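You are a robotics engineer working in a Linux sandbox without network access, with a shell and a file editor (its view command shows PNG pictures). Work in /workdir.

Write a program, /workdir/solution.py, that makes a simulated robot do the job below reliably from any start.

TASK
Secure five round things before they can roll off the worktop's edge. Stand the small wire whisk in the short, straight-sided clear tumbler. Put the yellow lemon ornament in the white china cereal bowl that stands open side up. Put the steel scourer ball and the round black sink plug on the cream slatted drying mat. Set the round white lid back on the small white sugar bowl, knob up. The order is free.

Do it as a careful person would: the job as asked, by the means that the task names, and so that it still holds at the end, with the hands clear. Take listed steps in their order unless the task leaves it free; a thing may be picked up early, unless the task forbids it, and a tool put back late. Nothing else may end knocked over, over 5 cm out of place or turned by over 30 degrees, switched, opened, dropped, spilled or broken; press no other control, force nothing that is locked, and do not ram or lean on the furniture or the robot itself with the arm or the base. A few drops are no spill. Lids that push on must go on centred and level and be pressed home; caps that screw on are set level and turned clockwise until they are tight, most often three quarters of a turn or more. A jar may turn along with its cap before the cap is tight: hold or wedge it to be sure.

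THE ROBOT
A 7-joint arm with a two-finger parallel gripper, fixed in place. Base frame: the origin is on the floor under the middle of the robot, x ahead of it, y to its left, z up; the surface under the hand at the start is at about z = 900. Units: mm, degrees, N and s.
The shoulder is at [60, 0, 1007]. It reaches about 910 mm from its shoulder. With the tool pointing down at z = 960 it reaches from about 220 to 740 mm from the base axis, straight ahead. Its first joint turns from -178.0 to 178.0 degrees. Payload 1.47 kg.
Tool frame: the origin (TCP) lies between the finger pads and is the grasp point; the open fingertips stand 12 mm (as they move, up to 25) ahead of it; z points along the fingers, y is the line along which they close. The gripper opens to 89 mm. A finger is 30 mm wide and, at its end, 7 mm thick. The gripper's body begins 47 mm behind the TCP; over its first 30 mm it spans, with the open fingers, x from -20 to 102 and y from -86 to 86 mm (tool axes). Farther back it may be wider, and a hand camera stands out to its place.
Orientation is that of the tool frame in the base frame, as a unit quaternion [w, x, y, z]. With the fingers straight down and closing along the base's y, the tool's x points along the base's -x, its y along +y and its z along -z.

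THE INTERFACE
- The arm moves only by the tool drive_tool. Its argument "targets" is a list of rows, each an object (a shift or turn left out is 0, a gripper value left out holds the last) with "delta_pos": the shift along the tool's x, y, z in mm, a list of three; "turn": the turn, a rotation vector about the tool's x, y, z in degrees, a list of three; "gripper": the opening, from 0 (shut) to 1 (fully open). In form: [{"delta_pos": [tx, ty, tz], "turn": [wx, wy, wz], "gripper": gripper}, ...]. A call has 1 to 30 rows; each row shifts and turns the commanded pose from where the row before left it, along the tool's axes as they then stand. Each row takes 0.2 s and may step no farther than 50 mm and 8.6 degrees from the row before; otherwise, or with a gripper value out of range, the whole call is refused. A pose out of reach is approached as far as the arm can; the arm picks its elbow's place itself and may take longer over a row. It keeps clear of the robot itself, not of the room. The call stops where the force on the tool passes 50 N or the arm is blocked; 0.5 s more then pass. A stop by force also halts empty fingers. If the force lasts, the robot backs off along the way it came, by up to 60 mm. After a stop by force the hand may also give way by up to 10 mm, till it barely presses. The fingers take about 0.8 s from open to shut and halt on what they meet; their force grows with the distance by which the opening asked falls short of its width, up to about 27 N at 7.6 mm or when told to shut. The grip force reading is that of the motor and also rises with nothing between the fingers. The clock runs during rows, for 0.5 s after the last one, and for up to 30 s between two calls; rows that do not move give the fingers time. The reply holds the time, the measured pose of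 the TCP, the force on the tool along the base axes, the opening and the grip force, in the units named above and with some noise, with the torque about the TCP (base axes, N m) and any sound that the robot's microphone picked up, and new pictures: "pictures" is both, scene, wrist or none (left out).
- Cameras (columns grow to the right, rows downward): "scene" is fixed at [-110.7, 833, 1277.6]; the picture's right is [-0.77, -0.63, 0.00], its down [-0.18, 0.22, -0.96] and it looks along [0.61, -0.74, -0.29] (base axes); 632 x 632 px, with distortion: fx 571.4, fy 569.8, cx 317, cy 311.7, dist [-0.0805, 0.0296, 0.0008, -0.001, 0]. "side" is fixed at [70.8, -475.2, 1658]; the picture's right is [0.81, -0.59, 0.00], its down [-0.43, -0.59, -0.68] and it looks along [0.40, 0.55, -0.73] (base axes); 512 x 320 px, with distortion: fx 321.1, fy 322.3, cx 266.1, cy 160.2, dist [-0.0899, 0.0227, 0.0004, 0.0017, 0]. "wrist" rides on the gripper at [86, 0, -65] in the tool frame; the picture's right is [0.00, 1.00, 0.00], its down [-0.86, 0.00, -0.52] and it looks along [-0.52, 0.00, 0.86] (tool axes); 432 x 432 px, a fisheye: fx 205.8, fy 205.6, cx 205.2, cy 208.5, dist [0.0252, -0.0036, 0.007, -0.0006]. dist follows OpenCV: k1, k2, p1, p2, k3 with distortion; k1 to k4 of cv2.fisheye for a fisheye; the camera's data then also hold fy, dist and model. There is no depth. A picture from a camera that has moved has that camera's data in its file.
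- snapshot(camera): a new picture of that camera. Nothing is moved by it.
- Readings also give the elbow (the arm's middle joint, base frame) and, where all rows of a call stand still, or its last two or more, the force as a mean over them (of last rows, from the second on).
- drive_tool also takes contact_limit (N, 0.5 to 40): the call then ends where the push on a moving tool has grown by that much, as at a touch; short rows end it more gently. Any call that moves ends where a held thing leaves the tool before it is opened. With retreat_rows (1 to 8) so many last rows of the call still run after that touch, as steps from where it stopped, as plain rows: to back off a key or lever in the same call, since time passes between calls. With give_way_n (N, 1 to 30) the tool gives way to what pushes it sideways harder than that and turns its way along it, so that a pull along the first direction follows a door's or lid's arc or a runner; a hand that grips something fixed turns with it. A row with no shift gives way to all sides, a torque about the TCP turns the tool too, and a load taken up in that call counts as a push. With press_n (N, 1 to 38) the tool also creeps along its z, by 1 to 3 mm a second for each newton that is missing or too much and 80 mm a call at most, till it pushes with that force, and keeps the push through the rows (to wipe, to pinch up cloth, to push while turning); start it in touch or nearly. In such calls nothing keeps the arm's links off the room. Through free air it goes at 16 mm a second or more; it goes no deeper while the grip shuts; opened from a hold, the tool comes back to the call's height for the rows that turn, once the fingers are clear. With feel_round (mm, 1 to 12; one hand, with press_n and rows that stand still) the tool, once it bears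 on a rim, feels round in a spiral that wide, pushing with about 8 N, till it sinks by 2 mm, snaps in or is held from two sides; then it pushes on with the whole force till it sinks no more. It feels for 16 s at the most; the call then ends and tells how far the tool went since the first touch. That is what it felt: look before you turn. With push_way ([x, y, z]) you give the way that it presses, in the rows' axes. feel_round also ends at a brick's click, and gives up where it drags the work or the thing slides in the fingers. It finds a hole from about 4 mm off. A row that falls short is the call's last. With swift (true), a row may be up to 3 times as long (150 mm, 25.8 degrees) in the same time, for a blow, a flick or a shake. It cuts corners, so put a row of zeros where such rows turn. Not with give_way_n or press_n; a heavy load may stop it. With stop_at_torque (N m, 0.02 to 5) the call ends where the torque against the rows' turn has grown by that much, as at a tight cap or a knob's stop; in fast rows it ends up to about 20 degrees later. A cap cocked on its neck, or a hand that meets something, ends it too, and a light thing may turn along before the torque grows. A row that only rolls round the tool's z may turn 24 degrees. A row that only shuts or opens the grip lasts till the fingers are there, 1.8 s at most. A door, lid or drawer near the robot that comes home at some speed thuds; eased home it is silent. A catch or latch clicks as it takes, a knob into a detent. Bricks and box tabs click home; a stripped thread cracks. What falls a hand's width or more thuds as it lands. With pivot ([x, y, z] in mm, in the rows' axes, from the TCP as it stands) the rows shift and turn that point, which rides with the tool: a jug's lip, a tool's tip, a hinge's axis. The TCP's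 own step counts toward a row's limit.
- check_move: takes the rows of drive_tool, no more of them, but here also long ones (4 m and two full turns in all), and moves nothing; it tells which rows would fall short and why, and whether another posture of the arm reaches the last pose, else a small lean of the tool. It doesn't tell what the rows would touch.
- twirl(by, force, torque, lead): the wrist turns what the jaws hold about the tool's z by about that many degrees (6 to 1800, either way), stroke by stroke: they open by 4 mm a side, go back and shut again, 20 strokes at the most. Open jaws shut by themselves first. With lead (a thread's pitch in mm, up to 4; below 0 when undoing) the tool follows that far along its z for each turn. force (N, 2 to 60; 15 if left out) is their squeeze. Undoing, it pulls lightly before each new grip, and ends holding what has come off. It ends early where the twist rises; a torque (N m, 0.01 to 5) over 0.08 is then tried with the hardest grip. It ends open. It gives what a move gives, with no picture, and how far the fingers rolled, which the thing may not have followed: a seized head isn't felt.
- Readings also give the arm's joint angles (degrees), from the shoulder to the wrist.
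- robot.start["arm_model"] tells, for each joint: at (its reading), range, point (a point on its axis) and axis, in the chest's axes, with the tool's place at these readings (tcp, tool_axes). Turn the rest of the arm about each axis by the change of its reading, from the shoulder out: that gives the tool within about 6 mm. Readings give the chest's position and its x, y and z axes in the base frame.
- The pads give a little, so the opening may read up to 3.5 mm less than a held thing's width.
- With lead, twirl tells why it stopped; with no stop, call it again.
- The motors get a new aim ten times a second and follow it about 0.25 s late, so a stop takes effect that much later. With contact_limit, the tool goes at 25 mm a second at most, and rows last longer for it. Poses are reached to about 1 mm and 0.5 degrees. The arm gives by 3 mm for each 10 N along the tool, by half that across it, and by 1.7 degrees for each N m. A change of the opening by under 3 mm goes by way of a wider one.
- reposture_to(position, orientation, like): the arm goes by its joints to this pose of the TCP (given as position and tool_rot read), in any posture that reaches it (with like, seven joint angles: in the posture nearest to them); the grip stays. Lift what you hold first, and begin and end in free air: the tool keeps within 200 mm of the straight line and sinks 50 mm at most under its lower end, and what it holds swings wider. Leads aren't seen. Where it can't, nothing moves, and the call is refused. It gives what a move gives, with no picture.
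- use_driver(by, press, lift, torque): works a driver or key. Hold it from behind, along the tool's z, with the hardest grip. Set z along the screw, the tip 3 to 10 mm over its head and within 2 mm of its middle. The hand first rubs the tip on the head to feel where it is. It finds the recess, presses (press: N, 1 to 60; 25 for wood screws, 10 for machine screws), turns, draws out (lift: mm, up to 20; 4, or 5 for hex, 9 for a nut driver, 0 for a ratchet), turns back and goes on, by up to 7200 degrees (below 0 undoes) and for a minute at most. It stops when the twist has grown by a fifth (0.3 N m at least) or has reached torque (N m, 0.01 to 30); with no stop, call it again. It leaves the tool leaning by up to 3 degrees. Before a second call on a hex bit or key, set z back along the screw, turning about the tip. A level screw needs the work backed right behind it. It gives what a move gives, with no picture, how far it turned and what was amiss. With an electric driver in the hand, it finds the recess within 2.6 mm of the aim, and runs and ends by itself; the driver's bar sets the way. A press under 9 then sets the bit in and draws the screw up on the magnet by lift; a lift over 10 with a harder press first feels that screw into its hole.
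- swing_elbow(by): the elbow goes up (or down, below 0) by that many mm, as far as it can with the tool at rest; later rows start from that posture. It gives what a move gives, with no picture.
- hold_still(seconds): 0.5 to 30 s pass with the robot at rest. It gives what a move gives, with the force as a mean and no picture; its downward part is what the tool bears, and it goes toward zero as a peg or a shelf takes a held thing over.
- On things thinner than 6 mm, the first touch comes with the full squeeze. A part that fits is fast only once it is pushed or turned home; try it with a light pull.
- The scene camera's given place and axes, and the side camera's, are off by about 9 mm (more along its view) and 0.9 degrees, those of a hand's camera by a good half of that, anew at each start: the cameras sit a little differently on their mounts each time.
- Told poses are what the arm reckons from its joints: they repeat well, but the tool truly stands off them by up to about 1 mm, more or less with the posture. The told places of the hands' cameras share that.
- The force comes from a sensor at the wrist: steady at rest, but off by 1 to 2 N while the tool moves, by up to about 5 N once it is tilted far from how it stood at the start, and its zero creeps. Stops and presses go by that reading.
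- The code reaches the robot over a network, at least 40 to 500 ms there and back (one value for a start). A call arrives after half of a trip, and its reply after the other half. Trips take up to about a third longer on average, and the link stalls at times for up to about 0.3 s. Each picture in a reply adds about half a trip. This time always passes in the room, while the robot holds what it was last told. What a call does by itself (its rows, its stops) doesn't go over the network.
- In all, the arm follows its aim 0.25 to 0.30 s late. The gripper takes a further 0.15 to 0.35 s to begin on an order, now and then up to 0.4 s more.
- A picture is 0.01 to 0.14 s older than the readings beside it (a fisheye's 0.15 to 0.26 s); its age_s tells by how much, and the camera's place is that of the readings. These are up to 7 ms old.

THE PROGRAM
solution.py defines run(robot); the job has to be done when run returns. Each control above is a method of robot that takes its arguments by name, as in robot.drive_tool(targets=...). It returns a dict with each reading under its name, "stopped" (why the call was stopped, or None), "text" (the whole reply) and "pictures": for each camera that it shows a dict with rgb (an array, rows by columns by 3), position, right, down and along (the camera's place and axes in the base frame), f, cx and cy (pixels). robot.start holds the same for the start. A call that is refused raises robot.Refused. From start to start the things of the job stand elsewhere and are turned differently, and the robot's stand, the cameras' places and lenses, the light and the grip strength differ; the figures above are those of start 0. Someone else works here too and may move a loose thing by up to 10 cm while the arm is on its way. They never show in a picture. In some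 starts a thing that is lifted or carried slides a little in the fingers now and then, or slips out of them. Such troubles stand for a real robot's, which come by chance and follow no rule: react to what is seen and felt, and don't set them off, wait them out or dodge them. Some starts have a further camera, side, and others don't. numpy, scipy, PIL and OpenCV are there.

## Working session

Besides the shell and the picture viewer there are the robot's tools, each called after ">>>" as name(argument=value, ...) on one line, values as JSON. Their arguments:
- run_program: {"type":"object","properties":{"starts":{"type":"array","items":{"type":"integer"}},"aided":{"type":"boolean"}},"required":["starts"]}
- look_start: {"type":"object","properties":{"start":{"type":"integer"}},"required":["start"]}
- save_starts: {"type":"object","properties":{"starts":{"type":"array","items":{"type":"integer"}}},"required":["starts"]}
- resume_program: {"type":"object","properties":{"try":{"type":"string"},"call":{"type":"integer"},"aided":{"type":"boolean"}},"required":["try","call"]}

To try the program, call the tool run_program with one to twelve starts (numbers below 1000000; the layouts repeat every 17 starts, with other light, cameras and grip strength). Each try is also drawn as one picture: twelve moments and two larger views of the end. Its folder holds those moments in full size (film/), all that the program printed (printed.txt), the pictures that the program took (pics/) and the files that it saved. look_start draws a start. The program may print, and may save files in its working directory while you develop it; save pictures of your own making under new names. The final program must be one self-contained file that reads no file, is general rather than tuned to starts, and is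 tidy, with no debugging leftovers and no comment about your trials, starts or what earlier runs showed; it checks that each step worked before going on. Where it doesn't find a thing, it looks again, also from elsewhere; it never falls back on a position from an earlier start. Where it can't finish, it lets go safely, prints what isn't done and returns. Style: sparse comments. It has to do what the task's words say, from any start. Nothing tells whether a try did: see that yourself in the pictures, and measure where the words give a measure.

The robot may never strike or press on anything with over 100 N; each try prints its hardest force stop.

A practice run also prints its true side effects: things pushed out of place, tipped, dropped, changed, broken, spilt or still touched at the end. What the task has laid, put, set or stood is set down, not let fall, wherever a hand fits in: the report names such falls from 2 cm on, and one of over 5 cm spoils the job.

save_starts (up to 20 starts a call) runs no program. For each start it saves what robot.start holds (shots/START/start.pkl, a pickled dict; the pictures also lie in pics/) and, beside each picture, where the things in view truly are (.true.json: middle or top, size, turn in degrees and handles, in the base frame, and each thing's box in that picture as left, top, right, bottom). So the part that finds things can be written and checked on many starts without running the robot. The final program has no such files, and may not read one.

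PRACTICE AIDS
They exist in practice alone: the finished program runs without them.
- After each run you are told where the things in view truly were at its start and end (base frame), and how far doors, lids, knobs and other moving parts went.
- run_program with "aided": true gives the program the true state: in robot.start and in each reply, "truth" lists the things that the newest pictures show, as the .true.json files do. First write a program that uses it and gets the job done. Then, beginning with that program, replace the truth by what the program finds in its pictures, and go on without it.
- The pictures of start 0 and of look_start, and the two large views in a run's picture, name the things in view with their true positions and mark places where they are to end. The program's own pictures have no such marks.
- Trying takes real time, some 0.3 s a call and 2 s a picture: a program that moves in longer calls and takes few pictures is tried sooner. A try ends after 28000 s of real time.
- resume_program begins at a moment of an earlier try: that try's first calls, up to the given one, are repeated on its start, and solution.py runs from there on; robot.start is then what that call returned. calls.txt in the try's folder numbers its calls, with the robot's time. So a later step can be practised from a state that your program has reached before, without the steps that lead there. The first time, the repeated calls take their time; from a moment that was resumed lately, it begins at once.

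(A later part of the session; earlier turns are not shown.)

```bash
    """How much each point looks like the surface of that kind of thing, from 0 to 1."""
    plain = ramp(colour, 0.45, 0.25)
    if kind is LEMON:
        return ramp(yellow, 0.4, 0.8)
    if kind is SCOURER:
        return ramp(grey, -0.25, -0.5) * ramp(rough, 0.04, 0.08) * plain
    if kind is PLUG:
        return ramp(grey, -0.5, -0.8) * ramp(rough, 0.09, 0.05) * plain
    if kind is LID:
        return ramp(grey, -0.35, -0.2) * plain
    if kind is SUGAR:
        return ramp(grey, -0.15, -0.4) * plain
    return ramp(grey, -0.8, -0.5) * plain


def ring_evidence(view, kind, points, res):
    """How well the thing's outline and face fit around each point in one view, and that view's weight."""
    def spread(image, kernel):
        return cv2.filter2D(image, -1, kernel.astype(np.float32), borderType=cv2.BORDER_CONSTANT)

    log, seen = view.sample(points, view.log)
    slant = view.slant(points)
    seen = (seen & (slant < 1.5)).astype(np.float32)
    grey, yellow = log.mean(2), np.minimum(log[..., 0], log[..., 1]) - log[..., 2]
    soft = 2.0 if kind is SCOURER else 1.0
    gy, gx = np.gradient(blur(-0.5 * yellow if kind is LEMON else grey, max(soft / res, 0.5)), res)
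    unit = seen / np.sqrt(gx ** 2 + gy ** 2 + 0.012 ** 2)
    n = int((kind.radius + 6) / res)
    y, x = np.mgrid[-n:n + 1, -n:n + 1] * res
    r = np.hypot(x, y) + 1e-9
    rings = np.array([np.exp(-0.5 * ((r - radius) / max(soft, 0.6 * res)) ** 2) for radius, _ in kind.edges])
    rings /= rings.sum()
    signed = sum(ring * sign for ring, (_, sign) in zip(rings, kind.edges))
    cover = spread(seen, rings.sum(0))
    edge = (spread(gx * unit, signed * x / r) + spread(gy * unit, signed * y / r)) / np.maximum(cover, 0.3)
    rough = blur(view.sample(points, np.abs(view.grey - blur(view.grey, 1.5)))[0], 3 / res)
    cue = face_cue(kind, blur(grey, 2.5 / res), blur(np.ptp(log, axis=2), 2.5 / res), yellow, rough)
    face = (r >= kind.face[0]) & (r <= kind.face[1])
    face = spread(cue * seen, face / face.sum()) / np.maximum(spread(seen, face / face.sum()), 0.2)
    return edge * face, ramp(cover, 0.3, 0.9) * ramp(slant, 1.5, 0.5)


def ring_map(views, kind, points, res):
    score, weight = 0, 0.15
    for view in views:
        s, w = ring_evidence(view, kind, points, res)
        score, weight = score + s * w, weight + w
    return score / weight


# ---------------------------------------------------------------- whisk

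def detail_map(views, points):
    """The amount of fine detail at each point, mostly as the nearest views show it."""
    total, weight = 0, 1e-3
    for view in views:
        value, seen = view.sample(points, view.detail)
        w = seen * (200 / np.linalg.norm(points - view.at, axis=-1)) ** 4 * ramp(view.slant(points), 1.6, 0.6)
        total, weight = total + value * w, weight + w
    return (total / weight).astype(np.float32)


def without_long_lines(detail, overview, res):
    """Blanks the gaps, rims and edges that run along the grid for more than a whisk's length."""
    n = int(220 / res)
    overview = ndimage.maximum_filter(overview, 2)
    lines = np.maximum(*(ndimage.grey_opening(overview, size) for size in ((1, n), (n, 1))))
    level = np.median(overview[overview > 0])
    return np.where(lines > level + 0.08, np.minimum(detail, level), detail).astype(np.float32)


def whisk_score(detail, res):
    """How well a whisk whose balloon points along the columns fits at each cell."""
    pad = int(115 / res)
    strips = np.pad(cv2.blur(detail, (int(22 / res) | 1, 1)), pad)

    def strip(x, y):
        j, i = pad + round(y / res), pad + round(x / res)
        return strips[j:j + detail.shape[0], i:i + detail.shape[1]]

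    def within(x, y):
        return np.minimum(strip(x, y), strip(x, -y))

    def beside(x, y):
        return (strip(x, y) + strip(x, -y)) / 2

    parts = [(within(x, 0.75 * half) + strip(x, 0)) / 2 - beside(x, half + 7) for x, half in WHISK_OUTLINE]
    ends = np.minimum(strip(76, 0) - strip(103, 0), strip(-66, 0) - strip(-103, 0))
    taper = np.minimum(within(52, 8), within(72, 8)) - np.maximum(beside(-62, 8), beside(-36, 8))
    return np.prod(np.maximum([np.mean(parts, 0), np.min(parts, 0), ends, taper], 0), 0) ** 0.25


def whisk_candidates(detail, points, allowed):
    """The best few (centre, heading of the balloon, score) on a square grid."""
    step = points[0, 1] - points[0, 0]
    size = detail.shape[::-1]
    best, turns = np.zeros(detail.shape), np.zeros(detail.shape)
    for turn in range(0, 360, 3):
        warp = cv2.getRotationMatrix2D(((size[0] - 1) / 2, (size[1] - 1) / 2), turn, 1)
        score = whisk_score(cv2.warpAffine(detail, warp, size), np.linalg.norm(step))
        score = cv2.warpAffine(score, warp, size, flags=cv2.INTER_LINEAR | cv2.WARP_INVERSE_MAP) * allowed
        turns[score > best] = turn
        best = np.maximum(best, score)
    found = []
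    for _ in range(4):
        cell = np.unravel_index(best.argmax(), best.shape)
        found.append((points[cell], bearing(step) + turns[cell], float(best[cell])))
        best[apart(points, points[cell]) < 90] = 0
    return found


def align_whisk(view, centre, yaw):
    """Shifts and turns the whisk's outline until it holds the most detail."""
    y, x = np.mgrid[-18:19, -100:101]
    half = np.interp(x, [-86, -84, 7, 62, 80, 90, 93], [0, 4, 4.5, 11.5, 11.5, 7, 0], -9, -9)
    inside = ramp(half - np.abs(y), -1, 1)
    border = ramp(ndimage.distance_transform_edt(inside < 0.5), 9, 6) * (1 - inside)
    template = (inside / inside.sum() - border / border.sum()).astype(np.float32)
    fits = []
    for turn in yaw + np.arange(-5, 6):
        points = square(centre, (122, 26), 1, centre[2], turn)
        place, score = peak(cv2.matchTemplate(detail_map([view], points), template, cv2.TM_CCORR),
                            points[18:-18, 100:-100])
        fits.append((place, turn, score))
    return max(fits, key=lambda fit: fit[2])


def leaning_whisk(views, tumbler):
    """How clearly the views show a thin rod that rises out of the tumbler and leans on its rim."""
    around = np.arange(0, 360, 2.0)
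    out, side = heading(around)[:, None], heading(around + 90)[:, None]
    along = np.r_[-60:-8:4, 10:60:4][None, :, None]
    best = 0.0
    for lean in np.radians([30, 34, 38, 42, 46]):
        rod = tumbler + TUMBLER.height * UP + 33 * out + along * (np.sin(lean) * out + np.cos(lean) * UP)
        scores = []
        for view in views:
            (middle, seen), (left, _), (right, _) = (view.sample(rod + y * side, view.detail) for y in (0, 7, -7))
            scores.append(((middle - np.maximum(left, right)) * seen).mean(1))
        best = max(best, np.mean(scores, 0).max())
    return best


# ---------------------------------------------------------------- worktop, mat and clutter

def front_edge(views):
    """The heading that runs square onto the worktop's front edge, and the edge's distance from the base."""
    points = square([0, 0], 800, 4, TOP)
    wood = [np.minimum(ramp(v.log[..., 0] - v.log[..., 2], 0.25, 0.45) + ramp(v.grey, -0.4, -0.8), 1) for v in views]
    floor, seen = mosaic(views, points, wood)
    floor, points = floor[seen], points[seen]
    best = (0, 0.0, 0.0)
    for yaw in np.arange(-100, 100, 0.5):
        bins = np.clip(points @ heading(yaw) / 4, 0, 200).astype(int)
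        profile = np.bincount(bins, floor, 201) / (np.bincount(bins, None, 201) + 30)
        step = np.convolve(profile, [-1, -1, -1, 1, 1, 1], 'same')[30:170]
        best = max(best, (step.max(), yaw, 4.0 * (30 + step.argmax())))
    return best[1:]


def find_mat(views, points, res):
    """The mat's bare cells and those with something on them, on a grid laid out along the worktop."""
    points = points + MAT_HEIGHT * UP
    grey, seen = mosaic(views, points, [v.grey for v in views])
    blue, _ = mosaic(views, points, [v.log[..., 2] - v.log[..., 0] for v in views])
    pitch, side = SLAT_PITCH / res, round(7 / res)
    combs = []
    for axis in (0, 1):
        banks = np.minimum(np.roll(grey, side, axis), np.roll(grey, -side, axis))
        gap = np.clip(banks - grey, 0, 0.06) * (banks > -0.4) * seen
        gap = ndimage.maximum_filter1d(ndimage.uniform_filter1d(gap, int(150 / res), 1 - axis), 3, axis)
        gaps = np.min([np.roll(gap, round(k * pitch), axis) for k in (0.5, -0.5, -1.5)], 0)
        combs.append(gaps - np.maximum(gap, np.roll(gap, round(-pitch), axis)))
    across, *seed = np.unravel_index(np.argmax(combs), np.shape(combs))
    seed = tuple(seed)
    pale = (grey > blur(grey, 3)[seed] - 0.17) & (blue < 0.04) & seen
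    pale = ndimage.binary_opening(ndimage.binary_closing(pale, np.ones((2 * side, 2 * side))), np.ones((15, 15)))
    labels, _ = ndimage.label(pale)
    slats = labels == labels[seed]
    trace('mat', np.max(combs).round(3), slats.sum() * res ** 2)  #dev
    if np.max(combs) < 0.012 or not labels[seed] or not 3e4 < slats.sum() * res ** 2 < 1.6e5:
        return None
    # a bare slat is even along its length; a glass on it is not
    total, weight = 0, 1e-6
    for view in views:
        shade, seen = view.sample(points)
        w = ndimage.binary_erosion(seen, iterations=4) / (1 + view.slant(points) ** 2) ** 3
        total = total + w * np.minimum(np.abs(np.gradient(blur(shade, 3 / res), res, axis=1 - across)), 0.006)
        weight = weight + w
    outline = cv2.convexHull(np.argwhere(slats)[:, ::-1].astype(np.int32))
    inner = ndimage.distance_transform_edt(cv2.fillConvexPoly(np.zeros(slats.shape, np.uint8), outline, 1)) * res > 24
    taken = inner & (blur((total / weight).astype(np.float32), 8 / res) > 0.003)
    return slats & ~taken, taken


def coloured_tops(views, points):
    """The height of the tall coloured things over each cell, by carving away what the views see past."""
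    logs = [blur(view.log, 1.0) for view in views]
    vivid = [(log[..., 2] - log[..., 0] > 0.1) | (log[..., 1] - log[..., 0] > 0.15) for log in logs]
    solid = [coloured | (log.mean(2) < -0.9) for coloured, log in zip(vivid, logs)]

    def votes(images, height):
        samples = [view.sample(points + height * UP, image.astype(np.float32)) for view, image in zip(views, images)]
        return sum(seen * value for value, seen in samples), sum(seen * (1 - value) for value, seen in samples)

    yes, no = votes(vivid, 50)
    standing = ndimage.binary_opening((yes >= 1.5) & (yes > 2 * no), np.ones((2, 2)))
    labels, count = ndimage.label(ndimage.binary_dilation(standing))
    top = np.zeros(standing.shape)
    for height in range(60, 230, 10):
        top[standing] = height
        yes, no = votes(solid, height)
        standing &= no <= 0.25 * yes
    return np.r_[0, ndimage.maximum(top, labels, np.arange(1, count + 1))][labels]
EOF
cat > dev/2_act.py <<'EOF'


# ---------------------------------------------------------------- arm

def tool(yaw, lean=0.0):
    """Fingers down with the camera on the side yaw, then leant so that they point toward that side."""
    return Rot.from_euler('ZY', [yaw, -lean], degrees=True).as_matrix() @ np.diag([1.0, -1, -1])


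def yaw_and_tilt(p, R):
    """Splits an orientation into a yaw, counted on from the arm's azimuth, and a tilt off the vertical."""
    axis = np.cross(-UP, R[:, 2])
    size = np.linalg.norm(axis)
    tilt = axis / max(size, 1e-9) * np.arctan2(size, -R[2, 2])
    return azimuth(p) + wrap(bearing(Rot.from_rotvec(-tilt).apply(R[:, 0])) - azimuth(p)), tilt


def between(p0, R0, p1, R1, step):
    """Poses along a straight line, at most step mm and 8 degrees apart, that keep the wrist off its stops."""
    (yaw0, tilt0), (yaw1, tilt1) = yaw_and_tilt(p0, R0), yaw_and_tilt(p1, R1)
    turn = abs(yaw1 - yaw0) + np.degrees(np.linalg.norm(tilt1 - tilt0))
    n = int(max(np.linalg.norm(p1 - p0) / step, turn / 8)) + 1
    return [(p0 + (p1 - p0) * k,
             Rot.from_rotvec(tilt0 + (tilt1 - tilt0) * k).as_matrix() @ tool(yaw0 + (yaw1 - yaw0) * k))
            for k in np.linspace(0, 1, n + 1)]


def stretch(p, R):
    """How far the upper arm and the forearm have to reach for a pose."""
    d = p - 247 * R[:, 2] - SHOULDER
    along = d @ R[:, 2]
    return np.hypot(along, np.sqrt(max(d @ d - along ** 2, 0)) - 76)


def hand_points(width):
    """Points on the fingers, the camera and the wrist, in the tool frame."""
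    w, t = width / 2, fingertip(width)
    finger = [(w, t), (w + 7, t), (w + 12, t - 20), (w + 22, t - 42), (w + 42, -47), (w + 42, -77), (w / 2, -47)]
    points = [(x, side * y, z) for y, z in finger for side in (-1, 1) for x in (-17, 0, 17)]
    points += [(x, y, z) for x in (45, 70, 104) for y in (-25, 0, 25) for z in (-47, -85)]
    wrist = [52 * heading(np.arange(0, 360, 45.0)) + z * UP for z in (-80, -120, -160, -210, -260)]
    return np.vstack([points, *wrist])


def clearance(points, posts):
    """The least distance from points to upright posts (x, y, radius, top); below 0 if they meet."""
    posts = posts[apart(posts, points.mean(0)) < 330]
    side = apart(points[:, None], posts) - posts[:, 2]
    over = points[:, None, 2] - posts[:, 3]
    return np.where((side > 0) & (over > 0), np.hypot(side, over), np.maximum(side, over)).min(initial=99.0)


class Arm:
    """Keeps the commanded pose (p, R) beside the measured one (at, axes)."""

    def __init__(self, robot):
        self.robot, self.mount = robot, np.zeros(6)
        self.read(robot.start)
        self.p, self.R = self.at, self.axes

    def read(self, reply):
        w, x, y, z = reply['tool_rot']
        self.at, self.axes = np.array(reply['position'], float), Rot.from_quat([x, y, z, w]).as_matrix()
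        self.reply, self.width = reply, reply['width']
        note_reply(self)  #dev
        return reply.get('stopped')

    def view(self, load=None):
        keep_shot(self, load)  #dev
        return View(self.reply['pictures']['wrist'], self.at, self.axes, self.width, self.mount, load)

    def look(self, load=None):
        self.read(self.robot.drive_tool(targets=[{}], pictures='wrist'))
        return self.view(load)

    def move(self, p, R=None, step=45.0, **options):
        """Goes straight to a pose; tells whether it got there without a stop."""
        R = self.R if R is None else R
        poses = between(self.p, self.R, p, R, step)
        rows = [{'delta_pos': (Ra.T @ (pb - pa)).tolist(),
                 'turn': Rot.from_matrix(Ra.T @ Rb).as_rotvec(degrees=True).tolist()}
                for (pa, Ra), (pb, Rb) in zip(poses, poses[1:])]
        stopped = any(self.read(self.robot.drive_tool(targets=rows[i:i + 30], **options))
                      for i in range(0, len(rows), 30))
        miss = np.linalg.norm(self.at - p)
        trace_move(self, p, R)  #dev
        share = 1.0 if stopped or miss > 4 else 0.3
        self.p = p + share * (self.at - p)
        self.R = R @ Rot.from_rotvec(share * Rot.from_matrix(R.T @ self.axes).as_rotvec()).as_matrix()
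        return not stopped and miss < 12

    def grip(self, width):
        self.read(self.robot.drive_tool(targets=[{'gripper': min(1.0, width / OPEN)}]))
        trace(' grip', round(width), self.width, self.reply['grasp_force'], self.reply['stopped'] or '')  #dev

    def wait(self, seconds):
        self.read(self.robot.hold_still(seconds=seconds))

    def unfold(self):
        """Takes the posture with the elbow up and the camera on the far side of the hand."""
        yaw = azimuth(self.p)
        x, y, z, w = Rot.from_matrix(tool(yaw, 15)).as_quat()
        self.read(self.robot.reposture_to(position=(at_height(SHOULDER, 1250) + 380 * heading(yaw)).tolist(),
                                          orientation=[w, x, y, z], like=[yaw, 0, 0, 80, 0, 60, 0]))
        self.p, self.R = self.at, self.axes

    def feel_home(self):
        """Presses down lightly and circles until the held thing sinks in."""
        self.read(self.robot.drive_tool(targets=[{}] * 3, press_n=5, feel_round=5,
                                        push_way=(self.R.T @ -UP).tolist()))
        trace(' feel', self.reply['stopped'])  #dev
        self.p, self.R = self.at, self.axes


# ---------------------------------------------------------------- what is where

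class Scene:
    RES = 2.0

    def __init__(self, views):
        self.overview = views
        self.yaw, self.edge = front_edge(views)
        self.grid = square((self.edge + 320) * heading(self.yaw), (380, 950), self.RES, TOP, self.yaw)
        self.where, self.secured = {}, set()
        self.whisk_yaw = 0.0
        self.mat = np.zeros(self.grid.shape[:2], bool)
        self.posts, self.spots = np.zeros((0, 4)), []

    def map_fixtures(self, views):
        """Finds the mat, two free spots on it and the things to keep clear of."""
        coarse = self.grid[::4, ::4]
        tops = coloured_tops(views, coarse)
        self.posts = np.c_[coarse[tops > 0][:, :2], np.full((tops > 0).sum(), 5.0), TOP + tops[tops > 0]]
        found = find_mat(views, self.grid, self.RES)
        if found is None:
            return
        self.mat, taken = found
        clutter = coarse[taken[::4, ::4]]
        self.posts = np.vstack([self.posts, np.c_[clutter[:, :2], np.full((len(clutter), 2), [10.0, TOP + 160])]])
        inset = ndimage.distance_transform_edt(self.mat)[::3, ::3] * self.RES
        spots, inset = self.grid[::3, ::3][inset >= 44] + MAT_HEIGHT * UP, inset[inset >= 44]
        room = np.minimum(inset + 30, (apart(spots[:, None], self.posts) - self.posts[:, 2]).min(1, initial=200))
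        pairs = (np.minimum(room[:, None], room) + 0.1 * room[:, None]) * (apart(spots[:, None], spots) >= 88)
        if pairs.size and pairs.max() > 0:
            self.spots = list(spots[list(np.unravel_index(pairs.argmax(), pairs.shape))])

    def on_mat(self, points):
        d = (points - self.grid[0, 0]) / self.RES
        cells = [np.atleast_1d(d @ heading(self.yaw + turn)) for turn in (90, 0)]
        return ndimage.map_coordinates(self.mat, cells, order=0).reshape(np.shape(points)[:-1])

    def workable(self, points):
        return (points @ heading(self.yaw) > self.edge - 10) & (apart(points, [0, 0]) < 950)

    def settle(self, points, kind):
        """The points, put at the height at which the thing's foot would rest there."""
        z = TOP + MAT_HEIGHT * self.on_mat(points)
        if BOWL in self.where and kind is not BOWL:
            z = np.where(apart(points, self.where[BOWL]) < 62, TOP + BOWL_FLOOR, z)
        if SUGAR in self.where and kind is LID:
            z = np.where(apart(points, self.where[SUGAR]) < 50, TOP + LID_SEAT, z)
        return np.concatenate([points[..., :2], np.asarray(z)[..., None]], -1)

    def locate(self, kind, views, reach=None):
        """The foot of a round thing within reach of its last place (or anywhere), if the views show it."""
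        last = self.where.get(kind)
        points = self.grid if reach is None else square(last, reach + kind.radius, self.RES, TOP)
        score = ring_map(views, kind, self.settle(points, kind) + kind.level * UP, self.RES) * self.workable(points)
        if last is not None:
            score *= np.where(apart(points, last) < 12, 1.5, 1.0)
        rough, best = peak(score, points)
        trace('  locate', kind.name, round(best, 2), rough[:2].round(), '' if last is None else apart(rough, last).round(1), truth_gap(kind, rough)) if best >= kind.sure and reach is None or best < kind.sure else None  #dev
        if best < kind.sure:
            return None
        points = square(rough, kind.radius + 12, 1, self.settle(rough, kind)[2] + kind.level)
        place, _ = peak(ring_map(views, kind, points, 1) * (apart(points, rough) < 6), points)
        return place - kind.level * UP

    def spot(self, kind, views, reach=None):
        place = self.locate(kind, views, reach)
        if place is not None:
            trace('  spot', kind.name, place.round(1), truth_gap(kind, place))  #dev
            self.where[kind] = place
        return place is not None

    def notice_moves(self, view, but):
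        """Follows the things that should be in plain view and stand somewhere else now."""
        for kind in ROUND:
            covered = kind is SUGAR and LID in self.where and apart(self.where[LID], self.where.get(SUGAR, 0 * UP)) < 50
            if kind in but or kind in self.secured or kind not in self.where or covered:
                continue
            if view.shows(self.where[kind] + kind.level * UP, kind.radius):
                place = self.locate(kind, [view], 110)
                if place is not None and apart(place, self.where[kind]) > 15:
                    trace('  BYSTANDER MOVED', kind.name, self.where[kind].round(), place.round(), truth_gap(kind, place))  #dev
                    self.where[kind] = place

    def whisks(self, views, centre, reach, res):
        points = square(centre, reach + 170, res, TOP + WHISK.level, self.yaw)
        points = points + MAT_HEIGHT * self.on_mat(points)[..., None] * UP
        detail = without_long_lines(detail_map(views, points), detail_map(self.overview, points), res)
        return whisk_candidates(detail, points, self.workable(points) & (apart(points, centre) < reach))

    def spot_whisk(self, view, near, reach):
        centre, yaw, score = self.whisks([view], near, reach, 1.5)[0]
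        centre, yaw, fit = align_whisk(view, self.settle(centre, WHISK) + WHISK.level * UP, yaw)
        trace('  whisk', round(score, 2), round(fit, 2), centre.round(1), yaw, truth_gap(WHISK, centre))  #dev
        if score < 0.6 * WHISK.sure or score + fit < 2.2 * WHISK.sure:
            return False
        self.where[WHISK], self.whisk_yaw = centre - WHISK.level * UP, yaw
        return True

    def obstacles(self, *but):
        posts = [(*self.where[k][:2], k.radius, self.where[k][2] + k.height)
                 for k in ROUND if k in self.where and k not in but]
        if WHISK in self.secured:
            posts.append((*self.where[TUMBLER][:2], 85, TOP + 175))
        return np.vstack([self.posts, *posts])

    def target(self, kind):
        """Where a round thing's foot is to go."""
        if kind in CONTAINER:
            return self.where[CONTAINER[kind]] + (LID_SEAT if kind is LID else BOWL_FLOOR) * UP
        others = [self.where[k] for k in ROUND if k in self.where and k is not kind]
        return max(self.spots, key=lambda spot: min([80] + [apart(spot, other) for other in others]))

    def in_place(self, kind):
        if kind in CONTAINER:
            return apart(self.where[kind], self.where[CONTAINER[kind]]) < (8 if kind is LID else 40)
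        return self.on_mat(self.where[kind] + 28 * heading(np.arange(0, 360, 30.0))).all()


# ---------------------------------------------------------------- the job

class Job:
    def __init__(self, robot):
        self.arm = Arm(robot)
        self.scene = None
        self.held = None
        self.load = None
        self.later_views = []

    # ------------------------------------------------------------ moving

    def holding(self):
        return self.arm.width > 0.6 * GRIPS[self.held].width and self.arm.reply['grasp_force'] > 4

    def check_hold(self):
        if self.held and not self.holding():
            raise Setback('the %s slipped out' % self.held.name)

    def go(self, p, R=None, **options):
        arrived = self.arm.move(p, R, **options)
        self.check_hold()
        if not arrived:
            raise Setback('the hand was stopped on its way')

    def touch(self, p, force, step=2.0):
        """Moves slowly toward p; tells whether something was met."""
        met = not self.arm.move(p, step=step, contact_limit=force)
        self.check_hold()
        return met

    def body(self, width):
        return np.vstack([hand_points(width)] + ([] if self.load is None else [self.load]))

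    def travel(self, p, R):
        """Goes to hover at a pose, passing, and if need be ending, as much higher as keeps everything clear."""
        arm, body, posts = self.arm, self.body(self.arm.width), self.scene.obstacles(self.held)

        def lowest(z, path):
            while z < SURVEY_HEIGHT and any(
                    clearance(points, posts) < 15 or points[:, 2].min() < TOP + 25
                    for points in (at_height(q, z) + body @ S.T for q, S in path)):
                z += 10
            return z

        end = lowest(p[2], [(p, R)])
        z = lowest(max(end, min(arm.p[2], SURVEY_HEIGHT)), between(arm.p, arm.R, p, R, 20))
        if z > arm.p[2] + 1:
            self.go(at_height(arm.p, z), step=25)
        self.go(at_height(p, z), R, step=35 if self.held else 45)
        if z > end + 1:
            self.go(at_height(p, end), R, step=25)

    def awkwardness(self, p, R, body, posts, headroom):
        far = max(stretch(p, R), stretch(p + headroom * UP, R))
        return 3 * max(0, far - REACH) + 2 * max(0, 25 - clearance(p + body @ R.T, posts))

    # ------------------------------------------------------------ looking

    def look(self, *but):
        view = self.arm.look(None if self.held is WHISK else self.load)
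        self.check_hold()
        self.scene.notice_moves(view, (self.held, *but))
        return view

    def sweep(self, yaw, stations):
        views = []
        for turn, distance, lean in stations:
            self.arm.move(at_height(self.arm.p, max(self.arm.p[2], SURVEY_HEIGHT)))
            height = SURVEY_HEIGHT + (90 if self.held is WHISK else 0)
            self.arm.move(at_height(SHOULDER, height) + distance * heading(yaw + turn), tool(yaw + turn, lean))
            views.append(self.arm.look(None if self.held is WHISK else self.load))
            self.check_hold()
        return views

    def overlook(self, place, height, side=0.0):
        """A picture from about overhead of a place."""
        yaw = azimuth(place)
        for back, lean in ((60, 15), (60, 25), (70, 35), (120, 35), (180, 35), (250, 35)):
            p, R = at_height(place, height) - back * heading(yaw) + side * heading(yaw + 90), tool(yaw, lean)
            if stretch(p, R) < REACH:
                break
        p = p + max(0, 260 - apart(p, SHOULDER)) * heading(yaw)
        self.travel(p, R)
        return self.arm.look(None if self.held is WHISK else self.load)

    def survey(self):
        start = self.arm.view()
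        self.arm.unfold()
        self.arm.grip(OPEN)
        views = [self.arm.look()]
        yaw, _ = front_edge([start] + views)
        views += self.sweep(yaw, SWEEP)
        self.arm.mount = calibrate([start] + views)
        scene = self.scene = Scene(views)
        for second_look in (False, True):
            if second_look:
                views += self.sweep(scene.yaw, WIDE_SWEEP)
            scene.map_fixtures(views)
            found = [scene.spot(kind, views) for kind in ROUND[::-1]]
            if all(found) and scene.spots:
                break
        trace('survey', scene.yaw, scene.edge, np.round(scene.spots), len(scene.posts))  #dev

    def search(self, kind):
        """Looks for a round thing around its last place, then all over the worktop."""
        scene = self.scene
        trace('SEARCH', kind.name)  #dev
        if kind in scene.where:
            views = [self.overlook(scene.where[kind], 1150, side) for side in (-60, 60)]
            if scene.spot(kind, views, 200):
                return
        for stations in (SWEEP, WIDE_SWEEP):
            if scene.spot(kind, self.sweep(scene.yaw, stations)):
                return
        raise Missing('the %s was not found' % kind.name)

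    def confirm(self, kind, reach=120):
        """Looks at a round thing from where the hand is; tells how far it is from where it was thought to be."""
        last = self.scene.where[kind]
        if not self.scene.spot(kind, [self.look(kind)], reach):
            self.search(kind)
            return np.inf
        return apart(last, self.scene.where[kind])

    def search_whisk(self):
        scene = self.scene
        near = scene.where.pop(WHISK, None)
        trace('SEARCH whisk', near)  #dev
        if near is not None:
            for side in (0, -90, 90):
                if scene.spot_whisk(self.overlook(near, 1060, side), near, 200):
                    return
        for stations in ([] if near is None else SWEEP, WIDE_SWEEP):
            views = self.sweep(scene.yaw, stations) or scene.overview + self.later_views
            for centre, _, score in scene.whisks(views, (scene.edge + 250) * heading(scene.yaw), 760, 2.0):
                trace('  candidate', round(score, 2), centre.round(), truth_gap(WHISK, centre))  #dev
                if score > 0.3 * WHISK.sure and scene.spot_whisk(self.overlook(centre, 1050), centre, 130):
                    return
        raise Missing('the whisk was not found')

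    # ------------------------------------------------------------ round things

    def foot_in_hand(self, kind, lean):
        """Where the foot of a thing is in the tool frame once it is gripped at a lean."""
        grip = GRIPS[kind]
        return np.array([-0.2 * lean, 0, fingertip(grip.width) - grip.depth]) - grip.height * (tool(0, lean).T @ UP)

    def posture(self, kind, foot, lean, width, but, shunned=()):
        """The cost and orientation of the least awkward hand that has a thing's foot at a place."""
        body, posts = hand_points(width), self.scene.obstacles(*but)
        options = []
        for roll in range(-120, 121, 15):
            yaw = azimuth(foot) + roll
            R = tool(yaw, lean)
            cost = self.awkwardness(foot - R @ self.foot_in_hand(kind, lean), R, body, posts, 110)
            cost += 60 * sum(abs(wrap(2 * (yaw - bad))) < 70 for bad in shunned)
            options.append((cost + 0.05 * abs(roll) + 0.3 * lean, R))
        return min(options, key=lambda option: option[0])

    def pick(self, kind):
        arm, scene, grip = self.arm, self.scene, GRIPS[kind]
        but = (kind, CONTAINER.get(kind))
        for _ in range(5):
            foot = scene.where[kind]
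            under = [k for k in (BOWL, SUGAR) if k in scene.where and apart(scene.where[k], foot) < k.radius]
            plans = {lean: self.posture(kind, foot, lean, grip.opening, (kind, *under), self.shunned)
                     for lean in (0, 8, 16, 24, 32)}
            lean = min(plans, key=lambda n: plans[n][0] + self.posture(kind, scene.target(kind), n, grip.width, but)[0])
            R, hold = plans[lean][1], self.foot_in_hand(kind, lean)
            trace(' plan', lean, round(wrap(bearing(R[:, 0]) - azimuth(foot))), round(plans[lean][0]))  #dev
            self.travel(foot - R @ hold + 120 * UP, R)
            if self.confirm(kind) > 10:
                continue
            seen = scene.where[kind]
            arm.grip(grip.opening)
            self.go(seen - R @ hold + 55 * UP, R, step=20)
            if self.confirm(kind) < (14 if kind is SCOURER else 6):
                break
            self.go(arm.p + 65 * UP)
        else:
            raise Setback('the %s does not stay put' % kind.name)
        foot = scene.where[kind] = seen if kind in (SCOURER, LEMON) else scene.where[kind]
        p = foot - R @ hold
        self.go(p + 40 * UP, R)
        if self.touch(p, 5, step=6) and arm.at[2] > p[2] + 3:
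            self.shunned.append(bearing(R[:, 0]))
            raise Setback('the fingers met something on the way to the %s' % kind.name)
        arm.grip(grip.squeeze)
        self.hold = (arm.axes.T @ (foot - arm.at)) * [1, 0, 1]
        rim = kind.radius * heading(np.arange(0, 360, 30.0))
        shape = np.vstack([rim, rim + (kind.height if grip.opening == OPEN else 12) * UP])
        self.take(kind, self.hold + shape @ R, lean)

    def take(self, kind, load, lean):
        """Checks the grip and lifts."""
        arm, width = self.arm, GRIPS[kind].width
        if abs(arm.width - width) > 0.2 * width + 1.5 or arm.reply['grasp_force'] < 4:
            arm.grip(GRIPS[kind].opening)
            raise Setback('the fingers missed the %s' % kind.name)
        self.held, self.load, self.lean = kind, load, lean
        self.origin = arm.at, arm.axes
        self.go(arm.p + 25 * UP, step=8)
        show_truth(self, kind)  #dev

    def rest_height(self):
        return (self.arm.at + self.arm.axes @ self.hold)[2]

    def place(self, kind):
        arm, scene, container = self.arm, self.scene, CONTAINER.get(kind)
        rise = (85 if kind is LEMON else 30) * UP
        for _ in range(4):
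            _, R = self.posture(kind, scene.target(kind), self.lean, arm.width, (kind, container))
            if container is None:
                break
            self.travel(scene.target(kind) - R @ self.hold + rise - 75 * heading(bearing(R[:, 0])), R)
            if self.confirm(container) < 10:
                break
        else:
            raise Setback('the %s does not stay put' % container.name)
        target = scene.target(kind)
        p = target - R @ self.hold
        trace(' place roll', round(wrap(bearing(R[:, 0]) - azimuth(target))))  #dev
        self.travel(p + rise, R)
        met = self.touch(p + 14 * UP, 4, step=6) or self.touch(p - 10 * UP, 3)
        trace(' rest', round(self.rest_height() - target[2], 1))  #dev
        show_truth(self, kind)  #dev
        if kind is LID and 2.5 < self.rest_height() - target[2] < 14:
            arm.feel_home()
            trace(' rest', round(self.rest_height() - target[2], 1))  #dev
            self.check_hold()
        if not met or self.rest_height() - target[2] > 11:
            raise Setback('the %s did not come to rest where it should' % kind.name)
        self.release(84 if kind is SCOURER else arm.width + 14)
        if kind is LID and not self.lid_is_home():
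            raise Setback('the lid sits high')
        self.go(arm.p + 70 * UP, step=20)
        arm.grip(OPEN)

    def release(self, opening):
        self.scene.where[self.held] = self.scene.settle(self.arm.at + self.arm.axes @ self.hold, self.held)
        self.held = self.load = None
        self.arm.grip(opening)

    def lid_is_home(self):
        """Feels for the top of the knob with shut fingers, which also presses the lid down."""
        arm, way = self.arm, self.arm.R[:, 2]
        knob = self.scene.where[LID] + GRIPS[LID].height * UP
        p = knob - (fingertip(0) + np.hypot(6 * way[2], 10 * np.hypot(*way[:2]))) * way
        self.go(arm.p - 28 * way, step=15)
        arm.grip(0)
        self.go(p - 12 * way)
        met = self.touch(p + 6 * way, 2.5, step=1.5)
        excess = (arm.at - p) @ way / way[2]
        trace(' knob', met, round(excess, 1))  #dev
        show_truth(self, LID)  #dev
        self.go(p - 15 * way)
        return met and excess < 2.5

    # ------------------------------------------------------------ whisk

    def whisk_in_hand(self, lean):
        """The whisk's direction and the middle of its balloon in the tool frame, gripped by a fingertip's corner."""
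        R = tool(0, lean)
        axis = R.T @ [0.999, 0, 0.05]
        return axis, np.array([-15, 0, fingertip(5)]) + 3 * (R.T @ UP) + 120 * axis

    def whisk_stand(self, lean):
        """The cost and pose of the least awkward hand that has the whisk upright in the tumbler."""
        tumbler, (_, balloon) = self.scene.where[TUMBLER], self.whisk_in_hand(lean)
        body, posts = hand_points(30), self.scene.obstacles(TUMBLER)
        options = []
        for roll in range(-165, 166, 15):
            yaw = azimuth(tumbler) + roll
            R = tool(yaw, lean - 65)
            p = tumbler + 14 * heading(yaw) + (TUMBLER_FLOOR + 10) * UP - R @ balloon
            if abs(wrap(yaw - azimuth(p))) < 168:
                options.append((self.awkwardness(p, R, body, posts, 110) + 0.05 * abs(roll), p, R))
        return min(options, key=lambda option: option[0])

    def whisk_grasp(self, lean, opening):
        """The cost and pose of the hand with its fingertips on the ground on both sides of the handle."""
        scene = self.scene
        handle = scene.settle(scene.where[WHISK] - 42 * heading(scene.whisk_yaw), WHISK) + UP
        R = tool(azimuth(handle) + np.clip(wrap(scene.whisk_yaw - azimuth(handle)), -165, 165), lean)
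        p = handle - R @ [-15, 0, fingertip(5)]
        return self.awkwardness(p, R, hand_points(opening), scene.obstacles(), 60), p, R

    def pick_whisk(self):
        arm, scene = self.arm, self.scene
        opening = (26, 16, 36)[len(self.shunned) % 3]
        for _ in range(5):
            centre, yaw = scene.where[WHISK], scene.whisk_yaw
            lean = min((35, 25, 45), key=lambda n: self.whisk_grasp(n, opening)[0] + self.whisk_stand(n)[0]
                       + abs(n - 35))
            _, p, R = self.whisk_grasp(lean, opening)
            self.travel(p + 110 * UP - 10 * heading(yaw), tool(bearing(R[:, 0]), lean - 20))
            if not scene.spot_whisk(self.look(), centre, 130):
                self.search_whisk()
            elif apart(centre, scene.where[WHISK]) < 15 and abs(wrap(yaw - scene.whisk_yaw)) < 10:
                centre, yaw = scene.where[WHISK], scene.whisk_yaw
                _, p, R = self.whisk_grasp(lean, opening)
                arm.grip(opening)
                self.go(p + 25 * UP, R, step=20)
                seen, _, fit = align_whisk(self.look(), centre + WHISK.level * UP, yaw)
                trace(' whisk pre', lean, round(fit, 2), (seen - centre).round(1))  #dev
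                if fit > 0.7 * WHISK.sure and abs((seen - centre) @ heading(yaw + 90)) < 4:
                    break
                self.go(arm.p + 85 * UP)
                arm.grip(OPEN)
        else:
            raise Setback('the whisk does not stay put')
        if not self.touch(p - 8 * UP, 2.5) or arm.at[2] > p[2] + 4:
            self.shunned.append(yaw)
            raise Setback('the fingers did not get down beside the whisk')
        trace(' floor', round(arm.at[2] - p[2], 1))  #dev
        arm.move(arm.p + 0.7 * UP)
        arm.grip(0)
        axis, balloon = self.whisk_in_hand(lean)
        self.hold = balloon - 78 * axis
        self.take(WHISK, np.array([balloon - s * axis for s in range(-18, 170, 15)]), lean)

    def place_whisk(self):
        arm = self.arm
        for _ in range(4):
            _, p, R = self.whisk_stand(self.lean)
            trace(' stand roll', round(wrap(bearing(R[:, 0]) - azimuth(p))))  #dev
            self.travel(p + 110 * UP, R)
            last = self.scene.where[TUMBLER]
            if self.confirm(TUMBLER) < 10:
                break
        else:
            raise Setback('the tumbler does not stay put')
        p = p + self.scene.where[TUMBLER] - last
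        self.go(p + 100 * UP, R, step=20)
        met = self.touch(p + 16 * UP, 2.5, step=6) or self.touch(p - 14 * UP, 1.5)
        trace(' rest', round(arm.at[2] - p[2], 1))  #dev
        show_truth(self, WHISK)  #dev
        if not met or arm.at[2] > p[2] + 18:
            self.go(p + 110 * UP, R, step=15)
            raise Setback('the whisk did not reach the bottom of the tumbler')
        self.release(30)
        self.scene.secured.add(WHISK)
        self.go(arm.p - 60 * arm.R[:, 2], step=15)
        self.go(at_height(arm.p, 1150))
        arm.grip(OPEN)

    # ------------------------------------------------------------ the whole job

    def is_secured(self, kind):
        """Looks whether a thing is where it belongs."""
        scene = self.scene
        if kind is WHISK:
            views = [self.overlook(scene.where[TUMBLER], 1110, side) for side in (-35, 35)]
            scene.spot(TUMBLER, views, 110)
            trace(' leaning', round(leaning_whisk(views, scene.where[TUMBLER]), 2))  #dev
            return leaning_whisk(views, scene.where[TUMBLER]) > 0.08
        view = self.overlook(scene.where[kind], scene.where[kind][2] + 170)
        self.later_views.append(view)
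        if not scene.spot(kind, [view], 110):
            self.search(kind)
        return scene.in_place(kind)

    def recover(self):
        """Gets the hand back into free air and forgets a thing that has slipped out."""
        arm = self.arm
        if self.held and not self.holding():
            arm.wait(1.5)
            self.release(max(arm.width, GRIPS[self.held].opening))
        arm.move(at_height(arm.p, max(arm.p[2], min(arm.p[2] + (40 if self.held else 90), SURVEY_HEIGHT))), step=20)
        if not self.held:
            arm.grip(OPEN)

    def put_back(self):
        """Sets the held thing down where it came from."""
        p, R = self.origin
        try:
            self.travel(p + 40 * UP, R)
        except Setback:
            self.recover()
        if self.held:
            self.arm.move(at_height(self.arm.p, p[2] - 10), step=2, contact_limit=3)
            self.release(GRIPS[self.held].opening)
            self.recover()

    def secure(self, kind):
        """Brings one thing to its place; returns why not, if it fails."""
        scene, self.shunned = self.scene, []
        why = 'no free spot on the mat was found'
        for _ in range(6 if scene.spots or kind in CONTAINER else 0):
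            trace('==', kind.name, self.arm.reply['time_s'])  #dev
            try:
                for needed in (CONTAINER.get(kind), kind):
                    if needed and needed not in scene.where:
                        self.search_whisk() if needed is WHISK else self.search(needed)
                if not self.held:
                    self.pick_whisk() if kind is WHISK else self.pick(kind)
                self.place_whisk() if kind is WHISK else self.place(kind)
                if self.is_secured(kind):
                    scene.secured.add(kind)
                    return None
                raise Setback('the %s did not stay in its place' % kind.name)
            except Setback as setback:
                why = str(setback)
                trace('SETBACK', why, loud=True)  #dev
                scene.secured.discard(kind)
                self.recover()
            except Missing as missing:
                why = str(missing)
                break
        if self.held:
            self.put_back()
        return why

    def run(self):
        """Returns what is left undone, with the reasons."""
        self.survey()
        scene, things = self.scene, (SCOURER, PLUG, LEMON, LID, WHISK)
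        undone = {kind: self.secure(kind) for kind in things}
        views = self.sweep(scene.yaw, SWEEP[1::2])
        for kind in things[:-1]:
            if kind in scene.secured and not (scene.spot(kind, views, 110) and scene.in_place(kind)):
                trace('RECHECK', kind.name, loud=True)  #dev
                if not self.is_secured(kind):
                    scene.secured.discard(kind)
                    undone[kind] = self.secure(kind)
        return {kind: why for kind, why in undone.items() if why}


def run(robot):
    job = Job(robot)
    try:
        for kind, why in job.run().items():
            print('Not done: the %s is not secured, as %s.' % (kind.name, why))
    except (Setback, Missing, robot.Refused) as trouble:
        print('Not finished: %s.' % trouble)
        if job.held:
            job.put_back()
    job.arm.move(at_height(job.arm.p, max(job.arm.p[2], SURVEY_HEIGHT)))
EOF
cat > dev/3_dev.py <<'EOF'


import pickle, sys, time
np.set_printoptions(suppress=True, precision=2, linewidth=170)
LOG = None
SHOTS, TRUTH = [], {}
NAMES = {WHISK: 'mini whisk', TUMBLER: 'tumbler', LEMON: 'lemon ornament', BOWL: 'dirty bowl', SCOURER: 'steel scourer', PLUG: 'sink plug', LID: 'sugar bowl lid', SUGAR: 'sugar bowl'}
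def trace(*a, loud=False):
    if LOG: print(*a, file=LOG, flush=True)
    if loud: print(*a)
def note_reply(arm):
    for t in arm.reply.get('truth', []) or []: TRUTH[t['name']] = t
    for l in arm.reply.get('text', '').split('\n'):
        if 'sound' in l or 'hear' in l: trace('  SOUND', l)
def keep_shot(arm, load):
    f = sys._getframe(); names = []
    while f: names.append(f.f_code.co_name); f = f.f_back
    tag = '/'.join(n for n in names[::-1] if n in ('survey', 'sweep', 'overlook', 'search', 'search_whisk', 'pick', 'place', 'pick_whisk', 'place_whisk', 'is_secured'))
    trace(' shot', len(SHOTS), tag)
    SHOTS.append(dict(tag=tag, pic=arm.reply['pictures']['wrist'], p=arm.at, R=arm.axes, truth=dict(TRUTH), width=arm.width, mount=arm.mount, load=load))
def truth_gap(kind, p):
    t = TRUTH.get(NAMES[kind])
    return '' if not t else 'off %s' % (p[:2] - t['centre'][:2]).round(1)
def show_truth(job, kind):
    t = TRUTH.get(NAMES[kind])
    if t: trace('  true', t['centre'], t.get('tilt'), t.get('foot_top_z'))
def trace_move(arm, p, R):
    r = arm.reply
    trace(' go', r['time_s'], p.round(1), 'err', (arm.at - p).round(1), round(np.degrees(Rot.from_matrix(R.T @ arm.axes).magnitude()), 1), 'F', r['ft_force'], 'w', r['width'], r['grasp_force'], 'J', [int(j) for j in r['joint angles']], r['stopped'] or '')
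_run = run
def run(robot):
    global LOG
    LOG = open('log.txt', 'w')
    try:
        _run(robot)
    finally:
        trace('cpu', time.process_time())
        pickle.dump(SHOTS, open('shots.pkl', 'wb'))
EOF
cat > build.py <<'EOF'
import sys
src=open('dev/1_see.py').read()+open('dev/2_act.py').read()
final=''.join(l for l in src.splitlines(True) if not l.rstrip().endswith('#dev'))
dev=src+open('dev/3_dev.py').read()
open('dev/sol_dev.py','w').write(dev); open('dev/sol_final.py','w').write(final)
mode=sys.argv[1] if len(sys.argv)>1 else None
if mode: open('solution.py','w').write(final if mode=='final' else dev+(open(sys.argv[2]).read() if len(sys.argv)>2 else ''))
compile(final,'f','exec'); compile(dev,'d','exec'); print(len(final.splitlines()),'lines')
EOF
python build.py
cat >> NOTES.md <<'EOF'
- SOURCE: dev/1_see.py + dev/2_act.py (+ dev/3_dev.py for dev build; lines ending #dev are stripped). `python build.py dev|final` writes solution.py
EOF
cat > t23.py <<'EOF'
import sys,pickle,time; sys.path.insert(0,'dev')
from sol_dev import *
import sol_dev
from data import RUNS,N,mont
ims=[]
for i in range(17):
    S=pickle.load(open(RUNS[i]+'/shots.pkl','rb')); t0=time.time()
    V=[View(s['pic'],s['p'],s['R'],s['width'],np.zeros(6)) for s in S[:10]]; T=S[9]['truth']
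    m=calibrate(V); sc=Scene(V[1:]); sc.map_fixtures(V[1:]); ok=[sc.spot(k,V[1:]) for k in ROUND[::-1]]
    mat=np.array(T['drying mat'].get('centre',T['drying mat'].get('top'))); th=T['drying mat']['yaw']+90
    K=lambda p:(round((p-mat)@heading(th)),round((p-mat)@heading(th+90)))
    print(i,all(ok),np.round([apart(sc.where[k],T[NAMES[k]]['centre']) for k in ROUND],1),[K(s) for s in sc.spots],len(sc.posts),round(time.time()-t0))
    g,_=mosaic(V[1:],sc.grid,[v.grey for v in V[1:]]); im=cv2.cvtColor((np.exp(g)*200).clip(0,255).astype(np.uint8),cv2.COLOR_GRAY2BGR); im[...,0][sc.mat]=100
    def px(p): d=at_height(p,TOP)-sc.grid[0,0]; return int(d@heading(sc.yaw)/2),int(d@heading(sc.yaw+90)/2)
    for p in sc.posts: cv2.circle(im,px(p),2,tuple(int(k) for k in cv2.applyColorMap(np.uint8([[p[3]-TOP]]),cv2.COLORMAP_JET)[0,0]),-1)
    for p in sc.spots: cv2.circle(im,px(p),20,(0,0,255),2)
    ims.append(cv2.resize(np.ascontiguousarray(im.transpose(1,0,2)[::-1,::-1]),None,fx=0.47,fy=0.47,interpolation=cv2.INTER_AREA))
cv2.imwrite('v/a.png',mont(ims,4))
EOF
python t23.py
```

```text
1129 linesTraceback (most recent call last):
  File "/workdir/t23.py", line 12, in <module>
    print(i,all(ok),np.round([apart(sc.where[k],T[NAMES[k]]['centre']) for k in ROUND],1),[K(s) for s in sc.spots],len(sc.posts),round(time.time()-t0))
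                                                ~~~~~~~~~~~^^^^^^^^^^
KeyError: 'centre'
```

View /workdir/v/a.png

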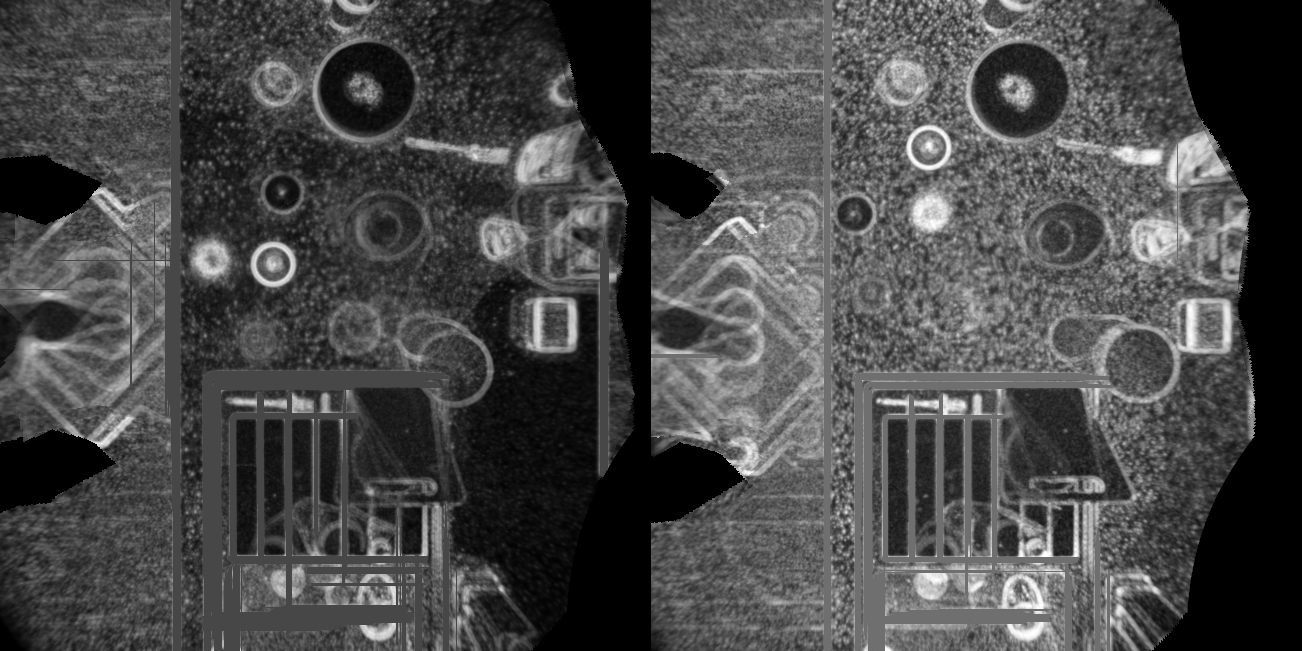

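```bash
cd /workdir; sed -i "s/T\[NAMES\[k\]\]\['centre'\]/T[NAMES[k]].get('centre',T[NAMES[k]].get('top'))/" t23.py; sed -i "s/p\[:2\] - t\['centre'\]\[:2\]/p[:2] - t.get('centre', t.get('top'))[:2]/" dev/3_dev.py; python build.py; python t23.py
```

```text
1129 lines
0 True [3.  3.5 2.5 2.7 2.4 3.  2.9] [(-128, -32), (-44, -62)] 853 22
1 True [1.2 2.6 1.3 1.9 2.5 2.7 3.5] [(-43, -57), (-127, -27)] 1160 18
2 True [1.1 1.2 3.1 1.5 1.4 0.6 1.7] [(-42, -63), (-126, -33)] 1123 23
3 True [0.9 1.3 0.4 0.7 0.8 1.7 0.9] [(-44, -64), (-128, -34)] 1052 19
4 True [1.2 1.3 1.4 1.5 1.6 1.  1.8] [(-43, -58), (-127, -28)] 1082 23
5 True [1.6 1.7 0.8 0.7 0.7 1.1 1.4] [(-44, -62), (-128, -32)] 907 20
6 True [2.7 1.2 0.9 1.3 1.  1.3 1.1] [(-128, -34), (-44, -64)] 1035 20
7 True [1.3 0.7 1.6 0.4 0.4 0.3 1.4] [(-40, -58), (-124, -28)] 1127 20
8 True [0.6 0.7 1.7 2.4 2.2 1.  2.5] [(-41, -60), (-126, -31)] 1104 23
9 True [2.4 1.2 0.7 0.9 0.3 1.6 0.7] [(-128, -32), (-44, -62)] 1129 20
10 True [2.4 1.2 0.3 1.3 1.1 1.2 1. ] [(-125, -30), (-41, -60)] 954 21
11 True [0.8 1.6 0.8 1.2 1.5 1.9 1.7] [(-46, -63), (-130, -33)] 1137 19
12 True [4.4 0.9 1.5 2.2 2.7 0.1 1.8] [(-54, -60), (-132, -18)] 1141 19
13 True [0.9 2.5 2.2 2.5 2.5 2.2 3. ] [(-42, -60), (-126, -30)] 1202 17
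14 True [1.5 1.1 2.  1.4 1.1 1.4 0.1] [(-126, -57), (-36, -51)] 1082 18
15 True [3.3 2.  0.8 1.  1.  1.9 1.2] [(-44, -58), (-128, -28)] 1174 19
16 True [1.3 0.7 0.9 0.6 0.2 1.4 0.2] [(-125, -34), (-41, -64)] 1034 21
```

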